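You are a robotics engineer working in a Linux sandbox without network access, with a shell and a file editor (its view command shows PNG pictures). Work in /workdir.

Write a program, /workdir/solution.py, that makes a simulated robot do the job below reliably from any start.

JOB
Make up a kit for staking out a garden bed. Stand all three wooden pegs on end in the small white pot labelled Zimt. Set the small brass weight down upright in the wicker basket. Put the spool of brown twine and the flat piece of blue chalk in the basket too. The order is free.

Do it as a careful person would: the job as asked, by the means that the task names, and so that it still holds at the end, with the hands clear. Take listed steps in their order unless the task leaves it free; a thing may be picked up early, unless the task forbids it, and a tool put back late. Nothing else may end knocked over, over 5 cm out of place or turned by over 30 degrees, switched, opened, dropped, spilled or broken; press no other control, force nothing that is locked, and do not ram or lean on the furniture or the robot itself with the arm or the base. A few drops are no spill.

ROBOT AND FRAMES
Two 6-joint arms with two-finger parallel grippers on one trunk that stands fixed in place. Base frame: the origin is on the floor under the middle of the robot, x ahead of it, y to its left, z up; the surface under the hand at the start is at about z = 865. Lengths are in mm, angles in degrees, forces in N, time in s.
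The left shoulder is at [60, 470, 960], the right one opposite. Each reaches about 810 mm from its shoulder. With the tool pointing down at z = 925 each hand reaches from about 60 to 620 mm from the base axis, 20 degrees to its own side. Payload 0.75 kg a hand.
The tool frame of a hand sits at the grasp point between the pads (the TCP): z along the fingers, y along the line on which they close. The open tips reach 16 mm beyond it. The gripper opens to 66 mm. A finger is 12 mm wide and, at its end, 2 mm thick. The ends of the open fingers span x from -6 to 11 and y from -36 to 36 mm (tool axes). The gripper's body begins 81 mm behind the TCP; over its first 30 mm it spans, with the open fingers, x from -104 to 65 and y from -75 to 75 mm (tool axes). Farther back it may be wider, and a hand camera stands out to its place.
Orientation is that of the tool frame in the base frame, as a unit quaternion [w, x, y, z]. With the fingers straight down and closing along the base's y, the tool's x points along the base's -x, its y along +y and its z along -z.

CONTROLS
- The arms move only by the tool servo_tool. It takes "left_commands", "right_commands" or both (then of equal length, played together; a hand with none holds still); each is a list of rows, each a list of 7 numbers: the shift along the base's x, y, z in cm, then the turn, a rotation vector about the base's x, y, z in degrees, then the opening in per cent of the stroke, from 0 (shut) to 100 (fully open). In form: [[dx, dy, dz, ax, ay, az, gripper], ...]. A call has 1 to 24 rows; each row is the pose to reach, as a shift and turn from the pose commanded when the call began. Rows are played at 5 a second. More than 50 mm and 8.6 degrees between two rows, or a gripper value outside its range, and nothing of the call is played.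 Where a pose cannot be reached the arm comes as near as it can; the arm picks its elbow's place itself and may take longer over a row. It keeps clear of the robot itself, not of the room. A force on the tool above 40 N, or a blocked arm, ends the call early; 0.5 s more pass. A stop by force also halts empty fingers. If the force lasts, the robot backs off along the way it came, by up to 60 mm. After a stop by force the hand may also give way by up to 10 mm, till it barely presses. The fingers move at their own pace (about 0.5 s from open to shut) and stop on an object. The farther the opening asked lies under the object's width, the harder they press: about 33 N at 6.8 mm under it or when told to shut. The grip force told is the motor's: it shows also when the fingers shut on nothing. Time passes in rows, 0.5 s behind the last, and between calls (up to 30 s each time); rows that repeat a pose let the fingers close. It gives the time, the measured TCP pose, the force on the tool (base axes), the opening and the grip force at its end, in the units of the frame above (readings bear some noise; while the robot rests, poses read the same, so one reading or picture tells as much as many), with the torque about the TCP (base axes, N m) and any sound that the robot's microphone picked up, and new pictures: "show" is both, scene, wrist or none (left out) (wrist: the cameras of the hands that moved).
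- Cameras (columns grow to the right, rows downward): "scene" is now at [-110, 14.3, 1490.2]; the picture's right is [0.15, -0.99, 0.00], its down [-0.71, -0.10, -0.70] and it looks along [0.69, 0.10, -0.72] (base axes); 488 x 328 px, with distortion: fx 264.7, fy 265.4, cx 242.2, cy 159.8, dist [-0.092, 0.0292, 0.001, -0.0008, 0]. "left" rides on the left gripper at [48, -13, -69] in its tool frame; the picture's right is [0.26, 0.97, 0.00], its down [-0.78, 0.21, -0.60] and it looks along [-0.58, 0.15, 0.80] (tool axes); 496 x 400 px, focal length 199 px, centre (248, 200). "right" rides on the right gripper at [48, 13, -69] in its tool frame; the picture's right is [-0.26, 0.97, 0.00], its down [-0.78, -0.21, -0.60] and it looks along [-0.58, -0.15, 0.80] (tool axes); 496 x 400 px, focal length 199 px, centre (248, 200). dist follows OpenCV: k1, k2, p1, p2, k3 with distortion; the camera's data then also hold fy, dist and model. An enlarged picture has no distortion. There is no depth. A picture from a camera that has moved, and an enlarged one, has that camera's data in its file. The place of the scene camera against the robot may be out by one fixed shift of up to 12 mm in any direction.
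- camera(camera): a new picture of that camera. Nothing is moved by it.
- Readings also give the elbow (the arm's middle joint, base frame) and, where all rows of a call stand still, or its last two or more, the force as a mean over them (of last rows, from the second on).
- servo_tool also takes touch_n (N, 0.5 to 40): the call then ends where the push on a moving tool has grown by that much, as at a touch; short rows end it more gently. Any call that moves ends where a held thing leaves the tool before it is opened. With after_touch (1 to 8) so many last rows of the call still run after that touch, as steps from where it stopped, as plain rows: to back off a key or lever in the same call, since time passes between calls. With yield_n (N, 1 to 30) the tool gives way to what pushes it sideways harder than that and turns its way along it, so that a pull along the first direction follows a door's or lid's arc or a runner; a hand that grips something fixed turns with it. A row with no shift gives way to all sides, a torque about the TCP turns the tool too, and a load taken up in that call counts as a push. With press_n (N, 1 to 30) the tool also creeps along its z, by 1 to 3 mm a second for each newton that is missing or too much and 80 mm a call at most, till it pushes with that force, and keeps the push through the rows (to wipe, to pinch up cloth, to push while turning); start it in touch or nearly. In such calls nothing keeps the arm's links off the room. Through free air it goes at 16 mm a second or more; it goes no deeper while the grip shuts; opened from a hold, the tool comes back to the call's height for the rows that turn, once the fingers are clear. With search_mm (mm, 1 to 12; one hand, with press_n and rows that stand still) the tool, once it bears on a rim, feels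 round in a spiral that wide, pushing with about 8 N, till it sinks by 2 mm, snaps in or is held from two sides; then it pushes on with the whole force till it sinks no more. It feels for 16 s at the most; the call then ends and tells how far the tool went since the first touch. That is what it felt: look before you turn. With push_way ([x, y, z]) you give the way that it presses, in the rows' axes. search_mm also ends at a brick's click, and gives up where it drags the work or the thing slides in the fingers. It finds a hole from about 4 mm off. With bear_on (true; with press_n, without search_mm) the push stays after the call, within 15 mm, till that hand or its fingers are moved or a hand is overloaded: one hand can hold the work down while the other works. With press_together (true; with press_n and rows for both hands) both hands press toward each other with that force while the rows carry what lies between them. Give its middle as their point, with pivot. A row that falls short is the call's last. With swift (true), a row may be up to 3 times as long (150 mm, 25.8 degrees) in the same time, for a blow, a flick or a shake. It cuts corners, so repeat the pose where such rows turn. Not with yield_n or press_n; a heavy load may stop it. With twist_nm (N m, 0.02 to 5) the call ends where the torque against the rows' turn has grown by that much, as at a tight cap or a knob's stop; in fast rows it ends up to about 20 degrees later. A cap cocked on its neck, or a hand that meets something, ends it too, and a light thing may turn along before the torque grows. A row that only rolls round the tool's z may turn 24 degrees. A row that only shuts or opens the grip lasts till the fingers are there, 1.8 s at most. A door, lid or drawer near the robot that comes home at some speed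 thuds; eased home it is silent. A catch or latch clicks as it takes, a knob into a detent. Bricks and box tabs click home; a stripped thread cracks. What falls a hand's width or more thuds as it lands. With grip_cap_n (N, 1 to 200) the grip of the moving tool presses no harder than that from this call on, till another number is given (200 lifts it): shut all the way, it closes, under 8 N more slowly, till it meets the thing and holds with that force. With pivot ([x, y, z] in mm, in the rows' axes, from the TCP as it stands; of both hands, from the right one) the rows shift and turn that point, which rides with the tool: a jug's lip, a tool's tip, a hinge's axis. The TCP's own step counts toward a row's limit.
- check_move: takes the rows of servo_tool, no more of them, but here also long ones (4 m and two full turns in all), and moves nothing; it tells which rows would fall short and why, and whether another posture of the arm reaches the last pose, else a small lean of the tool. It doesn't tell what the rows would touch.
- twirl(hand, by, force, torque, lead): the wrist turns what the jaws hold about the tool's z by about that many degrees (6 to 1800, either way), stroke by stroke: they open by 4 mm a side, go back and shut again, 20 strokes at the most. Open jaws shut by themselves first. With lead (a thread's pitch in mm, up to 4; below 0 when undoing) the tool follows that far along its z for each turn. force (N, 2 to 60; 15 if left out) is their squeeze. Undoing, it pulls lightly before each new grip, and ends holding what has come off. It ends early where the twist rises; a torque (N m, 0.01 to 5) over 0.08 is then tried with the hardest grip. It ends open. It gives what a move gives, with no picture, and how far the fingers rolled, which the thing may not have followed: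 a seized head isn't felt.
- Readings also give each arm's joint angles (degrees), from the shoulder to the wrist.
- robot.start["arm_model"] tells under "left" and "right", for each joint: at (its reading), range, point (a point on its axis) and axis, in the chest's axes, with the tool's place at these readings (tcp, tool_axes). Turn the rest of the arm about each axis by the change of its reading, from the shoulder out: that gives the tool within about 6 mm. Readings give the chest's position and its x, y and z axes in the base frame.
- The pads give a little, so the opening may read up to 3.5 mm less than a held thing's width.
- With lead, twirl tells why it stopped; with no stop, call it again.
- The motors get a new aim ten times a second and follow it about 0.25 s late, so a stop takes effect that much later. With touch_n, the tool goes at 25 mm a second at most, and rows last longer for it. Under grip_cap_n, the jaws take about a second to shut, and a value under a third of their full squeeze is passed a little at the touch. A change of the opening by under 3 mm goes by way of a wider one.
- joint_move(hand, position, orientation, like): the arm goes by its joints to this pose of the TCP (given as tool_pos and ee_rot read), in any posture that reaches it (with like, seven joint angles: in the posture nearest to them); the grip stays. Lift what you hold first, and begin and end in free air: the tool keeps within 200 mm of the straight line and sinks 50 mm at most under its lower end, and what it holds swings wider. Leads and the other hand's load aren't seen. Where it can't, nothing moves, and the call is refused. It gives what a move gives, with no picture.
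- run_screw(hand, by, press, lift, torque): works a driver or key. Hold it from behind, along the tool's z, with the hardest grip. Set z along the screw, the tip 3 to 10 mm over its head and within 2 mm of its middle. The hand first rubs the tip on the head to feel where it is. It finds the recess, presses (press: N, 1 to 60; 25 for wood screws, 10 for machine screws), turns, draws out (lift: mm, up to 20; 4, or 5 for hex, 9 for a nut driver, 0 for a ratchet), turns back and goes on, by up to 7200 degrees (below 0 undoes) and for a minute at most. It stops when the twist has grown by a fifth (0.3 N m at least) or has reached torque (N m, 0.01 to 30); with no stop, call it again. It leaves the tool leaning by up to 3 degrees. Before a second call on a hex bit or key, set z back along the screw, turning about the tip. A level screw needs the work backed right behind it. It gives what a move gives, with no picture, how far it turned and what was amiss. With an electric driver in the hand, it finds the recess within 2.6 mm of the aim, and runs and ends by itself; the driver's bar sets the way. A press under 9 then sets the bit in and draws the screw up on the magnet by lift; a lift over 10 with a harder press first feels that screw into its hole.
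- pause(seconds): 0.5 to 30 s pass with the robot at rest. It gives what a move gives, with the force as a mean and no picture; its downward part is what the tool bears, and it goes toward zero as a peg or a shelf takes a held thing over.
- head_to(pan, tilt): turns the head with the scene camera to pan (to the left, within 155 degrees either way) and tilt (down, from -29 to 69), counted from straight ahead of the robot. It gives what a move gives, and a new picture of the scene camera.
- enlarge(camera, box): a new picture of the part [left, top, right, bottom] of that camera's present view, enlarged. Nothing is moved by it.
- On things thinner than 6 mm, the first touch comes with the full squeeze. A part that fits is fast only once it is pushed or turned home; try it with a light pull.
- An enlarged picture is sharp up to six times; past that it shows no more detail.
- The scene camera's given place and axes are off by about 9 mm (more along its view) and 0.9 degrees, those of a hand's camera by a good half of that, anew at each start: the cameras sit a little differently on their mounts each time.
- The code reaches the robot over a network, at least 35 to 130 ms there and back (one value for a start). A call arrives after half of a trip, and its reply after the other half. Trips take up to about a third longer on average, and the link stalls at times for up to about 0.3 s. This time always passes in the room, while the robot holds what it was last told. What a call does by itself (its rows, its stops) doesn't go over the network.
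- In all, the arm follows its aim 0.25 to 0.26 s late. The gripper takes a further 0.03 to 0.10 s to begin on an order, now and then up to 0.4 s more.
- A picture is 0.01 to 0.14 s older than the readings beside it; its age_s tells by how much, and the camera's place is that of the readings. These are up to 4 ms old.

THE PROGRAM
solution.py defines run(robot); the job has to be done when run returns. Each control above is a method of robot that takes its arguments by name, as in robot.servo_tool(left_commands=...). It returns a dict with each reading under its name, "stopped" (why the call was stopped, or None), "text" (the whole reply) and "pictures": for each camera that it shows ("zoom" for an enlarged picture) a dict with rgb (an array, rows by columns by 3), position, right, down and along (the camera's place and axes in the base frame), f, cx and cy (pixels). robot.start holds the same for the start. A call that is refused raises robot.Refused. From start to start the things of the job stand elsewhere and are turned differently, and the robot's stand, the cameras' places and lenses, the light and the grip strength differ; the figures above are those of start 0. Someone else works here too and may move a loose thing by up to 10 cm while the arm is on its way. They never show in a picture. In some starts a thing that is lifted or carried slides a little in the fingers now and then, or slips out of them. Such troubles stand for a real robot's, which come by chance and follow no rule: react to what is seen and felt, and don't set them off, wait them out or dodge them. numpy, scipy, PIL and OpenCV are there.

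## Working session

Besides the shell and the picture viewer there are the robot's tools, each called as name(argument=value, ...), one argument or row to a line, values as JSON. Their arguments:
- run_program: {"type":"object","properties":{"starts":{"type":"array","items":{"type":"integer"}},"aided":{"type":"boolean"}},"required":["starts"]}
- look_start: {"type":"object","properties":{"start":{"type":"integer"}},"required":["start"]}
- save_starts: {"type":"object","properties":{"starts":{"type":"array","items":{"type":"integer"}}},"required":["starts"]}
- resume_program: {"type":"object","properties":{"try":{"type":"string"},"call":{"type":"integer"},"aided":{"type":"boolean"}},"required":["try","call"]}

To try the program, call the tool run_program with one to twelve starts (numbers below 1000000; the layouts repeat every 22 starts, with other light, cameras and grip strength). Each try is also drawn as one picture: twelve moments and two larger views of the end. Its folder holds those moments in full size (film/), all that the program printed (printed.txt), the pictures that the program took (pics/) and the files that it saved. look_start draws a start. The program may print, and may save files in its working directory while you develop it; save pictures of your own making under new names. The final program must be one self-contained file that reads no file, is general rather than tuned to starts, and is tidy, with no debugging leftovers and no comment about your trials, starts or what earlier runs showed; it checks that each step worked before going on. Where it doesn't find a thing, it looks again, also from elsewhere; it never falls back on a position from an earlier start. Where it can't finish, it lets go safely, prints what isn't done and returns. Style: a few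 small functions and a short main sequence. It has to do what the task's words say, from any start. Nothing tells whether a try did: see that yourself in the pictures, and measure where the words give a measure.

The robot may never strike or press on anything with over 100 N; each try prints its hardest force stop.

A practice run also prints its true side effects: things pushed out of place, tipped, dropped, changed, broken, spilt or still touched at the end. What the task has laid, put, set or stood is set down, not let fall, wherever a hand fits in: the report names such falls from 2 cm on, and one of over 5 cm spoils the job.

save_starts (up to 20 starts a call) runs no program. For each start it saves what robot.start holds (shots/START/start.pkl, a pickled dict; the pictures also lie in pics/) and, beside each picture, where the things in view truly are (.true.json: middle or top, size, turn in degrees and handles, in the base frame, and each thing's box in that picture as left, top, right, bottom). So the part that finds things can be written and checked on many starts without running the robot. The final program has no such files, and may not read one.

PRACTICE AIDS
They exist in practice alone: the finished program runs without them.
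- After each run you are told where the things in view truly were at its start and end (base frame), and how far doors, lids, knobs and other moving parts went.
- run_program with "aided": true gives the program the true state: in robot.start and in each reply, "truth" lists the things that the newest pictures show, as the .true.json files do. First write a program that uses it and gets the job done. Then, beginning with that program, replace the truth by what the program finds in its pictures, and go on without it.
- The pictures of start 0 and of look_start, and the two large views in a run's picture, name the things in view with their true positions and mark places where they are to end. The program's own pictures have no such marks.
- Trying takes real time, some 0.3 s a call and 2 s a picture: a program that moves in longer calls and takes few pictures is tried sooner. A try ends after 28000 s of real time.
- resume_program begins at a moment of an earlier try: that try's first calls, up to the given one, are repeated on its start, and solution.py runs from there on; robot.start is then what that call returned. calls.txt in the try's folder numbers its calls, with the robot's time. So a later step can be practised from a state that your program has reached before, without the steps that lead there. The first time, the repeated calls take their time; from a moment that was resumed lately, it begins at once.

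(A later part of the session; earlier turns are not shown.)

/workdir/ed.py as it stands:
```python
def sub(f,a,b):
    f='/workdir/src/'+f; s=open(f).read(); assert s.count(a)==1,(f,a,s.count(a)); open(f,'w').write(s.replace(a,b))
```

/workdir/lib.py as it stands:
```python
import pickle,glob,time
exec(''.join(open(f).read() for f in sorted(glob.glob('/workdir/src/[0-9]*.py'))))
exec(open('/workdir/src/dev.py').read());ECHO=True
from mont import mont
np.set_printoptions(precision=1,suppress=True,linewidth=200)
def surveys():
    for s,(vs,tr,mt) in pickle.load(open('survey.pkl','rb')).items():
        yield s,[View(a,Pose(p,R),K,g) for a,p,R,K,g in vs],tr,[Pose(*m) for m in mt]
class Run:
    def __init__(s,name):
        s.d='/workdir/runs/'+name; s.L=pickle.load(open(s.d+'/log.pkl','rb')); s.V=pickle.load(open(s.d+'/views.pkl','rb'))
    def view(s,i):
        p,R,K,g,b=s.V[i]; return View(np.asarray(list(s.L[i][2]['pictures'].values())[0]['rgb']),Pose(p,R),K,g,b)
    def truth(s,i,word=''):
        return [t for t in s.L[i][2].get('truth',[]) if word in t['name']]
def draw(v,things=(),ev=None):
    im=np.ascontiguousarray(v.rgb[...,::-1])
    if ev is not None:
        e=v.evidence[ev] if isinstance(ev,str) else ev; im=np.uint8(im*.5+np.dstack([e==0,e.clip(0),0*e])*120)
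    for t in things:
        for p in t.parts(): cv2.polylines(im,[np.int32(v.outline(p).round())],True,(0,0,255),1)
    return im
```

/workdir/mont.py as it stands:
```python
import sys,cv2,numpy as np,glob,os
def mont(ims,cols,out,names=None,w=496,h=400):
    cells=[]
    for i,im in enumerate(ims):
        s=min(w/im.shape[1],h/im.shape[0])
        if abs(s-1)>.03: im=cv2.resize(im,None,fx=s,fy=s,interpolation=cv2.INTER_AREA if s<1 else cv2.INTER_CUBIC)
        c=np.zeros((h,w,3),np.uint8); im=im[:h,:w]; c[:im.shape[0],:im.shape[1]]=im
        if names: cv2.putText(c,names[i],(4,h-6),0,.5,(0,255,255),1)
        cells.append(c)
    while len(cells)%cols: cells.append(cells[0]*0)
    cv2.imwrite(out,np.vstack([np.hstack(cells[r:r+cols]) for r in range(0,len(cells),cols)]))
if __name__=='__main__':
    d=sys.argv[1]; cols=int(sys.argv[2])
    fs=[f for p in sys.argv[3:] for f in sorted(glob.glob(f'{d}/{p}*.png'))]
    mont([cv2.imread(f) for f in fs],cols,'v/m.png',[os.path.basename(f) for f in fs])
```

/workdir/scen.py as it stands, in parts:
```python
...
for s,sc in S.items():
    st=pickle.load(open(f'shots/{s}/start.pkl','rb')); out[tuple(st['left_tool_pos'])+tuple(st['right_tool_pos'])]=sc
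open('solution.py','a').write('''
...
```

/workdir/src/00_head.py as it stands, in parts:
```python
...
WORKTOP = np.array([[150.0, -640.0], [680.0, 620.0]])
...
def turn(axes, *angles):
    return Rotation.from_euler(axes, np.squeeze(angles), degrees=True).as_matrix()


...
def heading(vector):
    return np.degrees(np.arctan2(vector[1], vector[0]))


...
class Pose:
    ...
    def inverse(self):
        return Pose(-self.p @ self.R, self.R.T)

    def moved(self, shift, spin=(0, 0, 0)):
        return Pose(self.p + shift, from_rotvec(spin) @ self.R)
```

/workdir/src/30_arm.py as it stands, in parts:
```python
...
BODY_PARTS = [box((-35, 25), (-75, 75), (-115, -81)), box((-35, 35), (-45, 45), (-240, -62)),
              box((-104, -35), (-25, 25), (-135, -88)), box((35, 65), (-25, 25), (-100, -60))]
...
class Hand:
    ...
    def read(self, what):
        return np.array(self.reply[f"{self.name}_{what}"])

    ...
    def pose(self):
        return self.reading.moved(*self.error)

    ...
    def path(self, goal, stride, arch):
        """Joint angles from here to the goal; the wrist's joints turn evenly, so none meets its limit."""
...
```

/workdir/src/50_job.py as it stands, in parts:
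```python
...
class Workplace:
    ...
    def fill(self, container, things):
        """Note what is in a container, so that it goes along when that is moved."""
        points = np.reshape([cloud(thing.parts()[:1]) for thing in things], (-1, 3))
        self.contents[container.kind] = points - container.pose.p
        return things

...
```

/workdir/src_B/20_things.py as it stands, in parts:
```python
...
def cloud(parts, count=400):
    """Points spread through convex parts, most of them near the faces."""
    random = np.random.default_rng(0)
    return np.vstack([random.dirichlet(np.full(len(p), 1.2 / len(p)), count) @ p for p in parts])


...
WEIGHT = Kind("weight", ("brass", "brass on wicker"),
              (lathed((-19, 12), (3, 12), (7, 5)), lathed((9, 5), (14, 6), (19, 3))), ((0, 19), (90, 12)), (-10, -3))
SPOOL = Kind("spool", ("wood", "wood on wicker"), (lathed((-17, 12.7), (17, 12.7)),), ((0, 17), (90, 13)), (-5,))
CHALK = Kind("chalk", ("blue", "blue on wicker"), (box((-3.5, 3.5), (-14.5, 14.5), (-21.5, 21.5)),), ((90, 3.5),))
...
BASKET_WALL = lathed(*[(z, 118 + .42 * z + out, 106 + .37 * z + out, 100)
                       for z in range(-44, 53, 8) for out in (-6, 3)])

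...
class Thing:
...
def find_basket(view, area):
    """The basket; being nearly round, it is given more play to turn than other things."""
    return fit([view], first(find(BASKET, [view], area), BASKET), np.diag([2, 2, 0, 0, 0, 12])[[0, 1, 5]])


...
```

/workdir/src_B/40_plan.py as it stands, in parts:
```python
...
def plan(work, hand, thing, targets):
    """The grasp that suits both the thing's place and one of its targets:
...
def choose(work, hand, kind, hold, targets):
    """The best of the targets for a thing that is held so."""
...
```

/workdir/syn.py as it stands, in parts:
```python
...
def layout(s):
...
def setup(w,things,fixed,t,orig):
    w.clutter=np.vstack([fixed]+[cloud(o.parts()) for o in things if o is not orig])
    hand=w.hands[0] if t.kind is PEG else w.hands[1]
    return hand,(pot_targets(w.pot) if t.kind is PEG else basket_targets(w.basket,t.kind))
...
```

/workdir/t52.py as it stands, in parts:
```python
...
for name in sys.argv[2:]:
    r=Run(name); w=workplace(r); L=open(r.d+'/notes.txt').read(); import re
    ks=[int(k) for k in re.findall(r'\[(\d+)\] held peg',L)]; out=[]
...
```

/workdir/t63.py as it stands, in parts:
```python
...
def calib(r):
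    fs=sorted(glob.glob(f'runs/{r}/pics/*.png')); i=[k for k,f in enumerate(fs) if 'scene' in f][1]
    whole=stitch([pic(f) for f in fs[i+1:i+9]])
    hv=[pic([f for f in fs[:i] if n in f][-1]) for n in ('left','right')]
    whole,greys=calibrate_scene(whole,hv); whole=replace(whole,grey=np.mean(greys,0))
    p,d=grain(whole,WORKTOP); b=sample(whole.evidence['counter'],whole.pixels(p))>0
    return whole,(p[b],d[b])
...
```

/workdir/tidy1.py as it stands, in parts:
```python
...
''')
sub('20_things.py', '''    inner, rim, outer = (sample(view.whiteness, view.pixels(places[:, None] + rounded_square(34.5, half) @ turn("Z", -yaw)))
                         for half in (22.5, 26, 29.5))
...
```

run_program(
  starts=[158,167],
  aided=true,
)

```text
start 158: the program ran to its end; ended at 853 s after 532 calls; force stops 0; side effects: none; picture: runs/022_start158/film.png
truly, at the start (base frame, mm): dolly peg middle [296.0, 413.0, 871.0], turned -136.0 degrees; spice pot top [481.0, 298.0, 869.0], turned 21.0 degrees; dolly peg middle [325.0, 301.0, 871.0], turned -84.0 degrees; dolly peg middle [385.0, 182.0, 871.0], turned -153.0 degrees; brass weight middle [494.0, -151.0, 884.0], turned 163.0 degrees; bread basket top [390.0, 10.0, 871.0], turned -90.0 degrees; spool of twine middle [271.0, -229.0, 882.0], turned 21.0 degrees; bread basket middle [390.0, 10.0, 916.0], turned -90.0 degrees; tailor's chalk middle [458.0, -358.0, 868.0], turned -33.0 degrees; rubber bung middle [350.0, -260.0, 880.0], turned -90.0 degrees; cinnamon pot middle [481.0, 298.0, 900.0], turned 21.0 degrees; batter jug middle [598.0, -150.0, 915.0], turned -110.0 degrees; egg cooker beaker middle [590.0, 165.0, 905.0], turned -90.0 degrees; egg middle [583.0, 258.0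, 906.0], turned -90.0 degrees; milk jug middle [606.0, 24.0, 922.0], turned -130.0 degrees; egg middle [583.0, 310.0, 906.0], turned -90.0 degrees
truly, at the end (base frame, mm): dolly peg middle [464.0, 303.0, 920.0], turned 170.0 degrees; spice pot top [481.0, 297.0, 869.0], turned 21.0 degrees; dolly peg middle [470.0, 285.0, 920.0], turned 36.0 degrees; dolly peg middle [489.0, 292.0, 920.0], turned 36.0 degrees; brass weight middle [387.0, 46.0, 890.0], turned -103.0 degrees; bread basket top [390.0, 10.0, 871.0], turned -90.0 degrees; spool of twine middle [431.0, -7.0, 888.0], turned 66.0 degrees; bread basket middle [390.0, 10.0, 916.0], turned -90.0 degrees; tailor's chalk middle [366.0, 15.0, 874.0], turned -31.0 degrees; rubber bung middle [350.0, -260.0, 880.0], turned -90.0 degrees; cinnamon pot middle [481.0, 297.0, 900.0], turned 21.0 degrees; egg middle [583.0, 310.0, 906.0], turned -90.0 degrees; egg middle [583.0, 258.0, 906.0], turned -90.0 degrees; egg middle [583.0, 362.0, 906.0], turned -90.0 degrees; juice glass middle [600.0, -300.0, 910.0], turned -90.0 degrees; juice glass middle [590.0, -390.0, 910.0], turned -90.0 degrees
truly, parts that move: dishwasher start button slides from 0 (shut) to 2 (open) mm: -0 at the start, -0 to -0 on the way, -0 at the end; dishwasher program dial turns from 0 (shut) to 240 (open) degrees: 0 at the start, 0 to 0 on the way, 0 at the end; top kitchen drawer unit drawer slides from 0 (shut) to 475 (open) mm: 0 at the start, 0 to 0 on the way, 0 at the end; waffle iron switch turns from 0 (shut) to 36 (open) degrees: -0 at the start, -0 to -0 on the way, -0 at the end; waffle iron lid turns from 0 (shut) to 100 (open) degrees: -0 at the start, -0 to -0 on the way, -0 at the end; second kitchen drawer unit drawer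 slides from 0 (shut) to 475 (open) mm: 0 at the start, 0 to 0 on the way, 0 at the end
Trouble: the weight is not where it was seen
The kit is made up.

start 167: the program ran to its end; ended at 787 s after 506 calls; force stops 0; side effects: none; picture: runs/022_start167/film.png
truly, at the start (base frame, mm): dolly peg middle [344.0, 237.0, 871.0], turned 47.0 degrees; spice pot top [474.0, 110.0, 869.0], turned -94.0 degrees; dolly peg middle [338.0, 118.0, 871.0], turned 12.0 degrees; dolly peg middle [361.0, 76.0, 871.0], turned -178.0 degrees; brass weight middle [550.0, -261.0, 884.0], turned 169.0 degrees; bread basket top [440.0, -90.0, 871.0], turned -90.0 degrees; spool of twine middle [432.0, -283.0, 882.0], turned -64.0 degrees; bread basket middle [440.0, -90.0, 916.0], turned -90.0 degrees; tailor's chalk middle [548.0, -401.0, 868.0], turned 123.0 degrees; cinnamon pot middle [474.0, 110.0, 900.0], turned -94.0 degrees; rubber bung middle [400.0, -360.0, 880.0], turned -90.0 degrees; egg middle [633.0, 158.0, 906.0], turned -90.0 degrees; egg cooker beaker middle [640.0, 65.0, 905.0], turned -90.0 degrees
truly, at the end (base frame, mm): dolly peg middle [484.0, 119.0, 920.0], turned -127.0 degrees; spice pot top [474.0, 110.0, 869.0], turned -94.0 degrees; dolly peg middle [464.0, 121.0, 920.0], turned -127.0 degrees; dolly peg middle [482.0, 99.0, 920.0], turned 53.0 degrees; brass weight middle [481.0, -71.0, 890.0], turned 134.0 degrees; bread basket top [437.0, -91.0, 871.0], turned -88.0 degrees; spool of twine middle [420.0, -55.0, 888.0], turned -108.0 degrees; bread basket middle [437.0, -91.0, 916.0], turned -88.0 degrees; tailor's chalk middle [465.0, -128.0, 874.0], turned 76.0 degrees; rubber bung middle [400.0, -360.0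, 880.0], turned -90.0 degrees; cinnamon pot middle [474.0, 110.0, 900.0], turned -94.0 degrees
truly, parts that move: dishwasher program dial turns from 0 (shut) to 240 (open) degrees: 0 at the start, 0 to 0 on the way, 0 at the end; dishwasher start button slides from 0 (shut) to 2 (open) mm: -0 at the start, -0 to -0 on the way, -0 at the end; top kitchen drawer unit drawer slides from 0 (shut) to 475 (open) mm: 0 at the start, 0 to 0 on the way, 0 at the end; waffle iron lid turns from 0 (shut) to 100 (open) degrees: -0 at the start, -0 to -0 on the way, -0 at the end; waffle iron switch turns from 0 (shut) to 36 (open) degrees: -0 at the start, -0 to -0 on the way, -0 at the end; second kitchen drawer unit drawer slides from 0 (shut) to 475 (open) mm: 0 at the start, 0 to 0 on the way, 0 at the end
Trouble: the chalk is not where it was seen
The kit is made up.
```

```bash
cd /workdir; cat > t65.py <<'EOF'
from lib import *
import sys
for r in sys.argv[1:]:
    R=Run(r); last=None; N=open(R.d+'/notes.txt').read().split('\n')
    for i in range(len(R.L)):
        for t in R.truth(i,'bread basket'):
            if 'centre' in t:
                c=np.r_[t['centre'],t['yaw']]
                if last is not None and norm(c-last[1])>2.5:
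                    print(r,last[0],i,last[1],c)
                    for l in N:
                        if l[:1]=='[' and last[0]<int(l[1:l.index(']')])<=i and ('    .' in l or 'grasp' in l): print('   ',l[:150])
                    print('   ',[l for l in N if '] plan' in l and int(l[1:l.index(']')])<=i][-1])
                last=i,c
EOF
python t65.py 022_start158 022_start167 | head -50
```

```text
(no output)
```

```bash
cd /workdir; sed -i 's/>2.5:/>1.3:/' t65.py; python t65.py 022_start167 | head -24; for r in 022_start158 022_start167; do grep -v '    \.\|grain\|basket' runs/$r/notes.txt | grep -B5 FAILED | cut -c1-130; python - <<EOF
from lib import *
R=Run('$r'); w='weight' if '158' in '$r' else 'chalk'; last=None
for i in range(len(R.L)):
    for t in R.truth(i,w):
        if t['centre']!=last and t['centre'][2]<886: print('  truth',i,t['centre'])
        last=t['centre']
EOF
done
```

```text
022_start167 465 466 [440. -90. 916. -90.] [439. -90. 916. -89.]
    [466]     . r t 728.1 3 [ 0.7 -0.4 -4.2  0.  -0.  -0.1  0. ]  -> [ 462.1 -125.4  896.3] F [0.2 1.7 6.4] w 28.7 
    [434] plan 5.5 9.3 [-15.7   0.   -1. ] [ 3.4  2.6 -9.1] 0 [ 26.  42. -62.] [-26.  60.  75.]
022_start167 466 467 [439. -90. 916. -89.] [438. -91. 916. -89.]
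    [467]     . r t 729.3 3 [ 0.3 -0.2 -4.   0.   0.2  0.2  0. ]  -> [ 462.4 -124.9  892.8] F [1.7 3.4 6.3] w 28.7 
    [434] plan 5.5 9.3 [-15.7   0.   -1. ] [ 3.4  2.6 -9.1] 0 [ 26.  42. -62.] [-26.  60.  75.]
022_start167 467 468 [438. -91. 916. -89.] [437. -91. 916. -88.]
    [468]     . r t 730.5 3 [ 0.8 -0.9 -4.   0.1  0.3  0.1  0. ]  -> [ 463.1 -124.2  890.9] F [ 2.9  9.2 12.3] w 28.7 
    [434] plan 5.5 9.3 [-15.7   0.   -1. ] [ 3.4  2.6 -9.1] 0 [ 26.  42. -62.] [-26.  60.  75.]
[337] found weight [ 490.9 -147.9  884. ] [0. 0. 1.] 0.97
[340] look right [ 486.6 -164.2  924. ] [-7.   6.8 -2.8] [-1.4 -2.2  1.4]
[340] near [ 504.7 -109.   884. ] 41.28 0.0
[341] plan 8.8 5.0 [-4.  0.  1.] [ 1.4  6.3 -7.7] -75 [ 49.  42. -85.] [ 38.  42. -63.]
[345] look right [ 481.1 -192.4 1009.1] [-5.7  6.1 -2.3] [-1.4 -2.2  1. ]
[345] FAILED the weight is not where it was seen
  truth 0 [494.0, -151.0, 884.0]
  truth 338 [549.0, -235.0, 884.0]
[420] look right [ 540.6 -409.   923.5] [ 3.2 -1.5  1.5] [ 2.   0.3 -1.7]
[420] near [ 584.7 -385.1  868.5] 39.54 0.0
[421] plan 5.5 9.2 [-15.7   0.   -1. ] [ 3.5  2.3 -9.1] 0 [ 20.  39. -43.] [-26.  60.  75.]
[424] look right [ 527.5 -412.3 1007.5] [ 3.5 -0.6  1.6] [ 2.   0.4 -1.4]
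[424] found chalk [ 518.1 -460.2  868.5] [-0.7  0.7  0. ] 0.61
[424] FAILED the chalk is not where it was seen
  truth 0 [548.0, -401.0, 868.0]
  truth 418 [534.0, -428.0, 868.0]
  truth 419 [515.0, -469.0, 868.0]
  truth 447 [515.0, -468.0, 869.0]
  truth 465 [463.0, -129.0, 883.0]
  truth 466 [464.0, -129.0, 880.0]
  truth 467 [464.0, -128.0, 876.0]
  truth 468 [465.0, -128.0, 875.0]
  truth 469 [465.0, -128.0, 874.0]
```

```bash
cd /workdir; cat > t66.py <<'EOF'
from lib import *
import lib; lib.ECHO=False
import os
for r in [os.path.basename(d) for d in sorted(glob.glob('runs/0[12]*')) if os.path.exists(d+'/views.pkl') and d[5:8] in('015','022','011')]:
    R=Run(r); N=open(R.d+'/notes.txt').read().split('\n'); err=None
    for l in N:
        if '] look right' in l: err=np.array([np.array(x.split(']')[0].split(),float) for x in l.split('[')[3:5]])
        if '] set down' in l:
            i=int(l[1:l.index(']')]); rep=R.L[i][2]
            if 'right_commands' not in R.L[i][1]: continue
            T=Pose(np.array(rep['right_tool_pos']),Rotation.from_quat(np.roll(rep['right_ee_rot'],-1)).as_matrix()).moved(*err)
            bs=[[t for t in R.truth(k,'bread basket') if 'centre' in t] for k in (i-10,i)]
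            if not all(bs): continue
            b0,b=bs[0][0],bs[1][0]; W=T.inverse()(Pose(np.array(b['centre']),turn('Z',b['yaw']+90*int(os.environ.get('Q',0))))(BASKET_WALL))
            d=[cKDTree(cloud([p],6000)).query(W)[0] for p in BODY_PARTS]; k=int(np.argmin([x.min() for x in d]))
            mv=norm(np.subtract(b['centre'],b0['centre']))
            if mv>1.5 or d[k].min()<14: print(r,i,'moved',round(mv),'part',k,round(d[k].min()),W[d[k].argmin()].round())
EOF
python t66.py; echo; Q=1 python t66.py | head -12; grep -h 'found basket' runs/022_start167/notes.txt | head -1; python - <<'EOF'
import sys; sys.argv=['']
from t63 import *
for r in ('020_start172','020_start167','020_start170'):
    b=find_basket(calib(r)[0],WORKTOP); print(r,b.pose.p,heading(b.pose.R[:,0]))
EOF
```

```text
011_start10 1018 moved 0 part 0 13 [-34.  84. -72.]
011_start13 784 moved 3 part 0 21 [ 33. -92. -73.]
011_start13 1005 moved 0 part 0 5 [ 24.  80. -83.]
011_start14 1028 moved 2 part 0 7 [ 27. -80. -76.]
011_start9 458 moved 0 part 2 13 [-114.   27.  -79.]
015_start36 383 moved 0 part 0 14 [ 27.  87. -75.]
015_start46 359 moved 0 part 0 2 [ 27.  75. -86.]
022_start158 497 moved 0 part 0 7 [ 30.  80. -80.]
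022_start167 468 moved 3 part 0 20 [ 35. -91. -74.]

011_start13 784 moved 3 part 0 14 [ 26. -89. -79.]
011_start14 1028 moved 2 part 0 18 [ 30. -92. -77.]
015_start46 359 moved 0 part 0 12 [ 32.  84. -79.]
015_start46 466 moved 0 part 0 9 [ 25. -84. -79.]
015_start60 420 moved 0 part 0 12 [ 31.  86. -81.]
022_start158 443 moved 0 part 0 11 [ 28. -86. -80.]
022_start167 468 moved 3 part 0 13 [ 28. -88. -80.]
[31] found basket [457.8 -92.9 916. ] [0. 0. 1.] 0.92
020_start172 [446.5  10.5 916. ] 4.038639087065188
020_start167 [441.1 -92.4 916. ] 178.86003427909714
020_start170 [362.   22.3 916. ] 91.04479348319498
```

```bash
cd /workdir; cat > t67.py <<'EOF'
from syn import *
for s in (0,2,4,6,7,11,13,14,16,18):
    w,things,fixed=layout(s); done=[]; out=[]
    for k in (WEIGHT,SPOOL,CHALK):
        t=[t for t in things if t.kind is k][0]; h,tg=setup(w,things,fixed,t,t)
        c,g,hold=plan(w,h,t,tg); T=choose(w,h,k,hold,tg); done.append(Thing(k,T)); w.fill(w.basket,done); things.remove(t)
        out.append(f'{c:.0f}{(T.p-w.basket.pose.p)[:2].round().astype(int).tolist()}')
    print(s,*out)
EOF
export OMP_NUM_THREADS=1; python t67.py > o1.txt & sleep 5; python - <<'EOF'
from ed import sub
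sub('20_things.py','''for z in range(-44, 53, 8) for out in (-6, 3)])''','''for z in range(-44, 53, 8) for out in (-6 if z < 36 else -13, 3)])''')
EOF
python t67.py > o2.txt; wait; paste o1.txt o2.txt
```

```text
0 19[40, 21] 10[-40, 21] 13[23, -36]	0 19[40, 21] 11[-23, 36] 17[23, -36]
2 11[40, 21] 11[-23, 36] 16[11, -17]	2 11[40, 21] 11[-23, 36] 19[-22, 0]
4 14[0, 42] 16[22, 0] 22[-40, 21]	4 14[0, 42] 16[46, 0] 25[-22, 0]
6 11[41, 18] 11[-20, 38] 23[-22, 2]	6 11[25, 35] 13[-20, 38] 23[-22, 2]
7 12[46, 0] 10[-23, 36] 13[0, -42]	7 12[46, 0] 10[-40, 21] 15[0, -42]
11 13[38, 24] 15[-25, 35] 28[12, -17]	11 13[38, 24] 18[-12, 17] 54[-12, 17]
13 12[40, 21] 11[-23, 36] 15[23, -36]	13 12[40, 21] 11[-23, 36] 18[23, -36]
14 10[46, 0] 10[-23, 36] 16[0, -42]	14 10[-40, 21] 11[46, 0] 19[0, 42]
16 13[-2, 46] 14[42, 2] 21[-18, 10]	16 13[-2, 46] 16[42, 2] 23[1, -22]
18 17[0, 42] 21[46, 0] 36[-40, 21]	18 17[0, 42] 21[46, 0] 38[-11, 17]
```

```bash
cd /workdir; python - <<'EOF'
from ed import sub
sub('20_things.py','''(-6 if z < 36 else -13, 3)''','''(-6, 3)''')
EOF
python final.py && cp solution.py final_C.py
```

```text
unused def run
1300 lines; long: []
```

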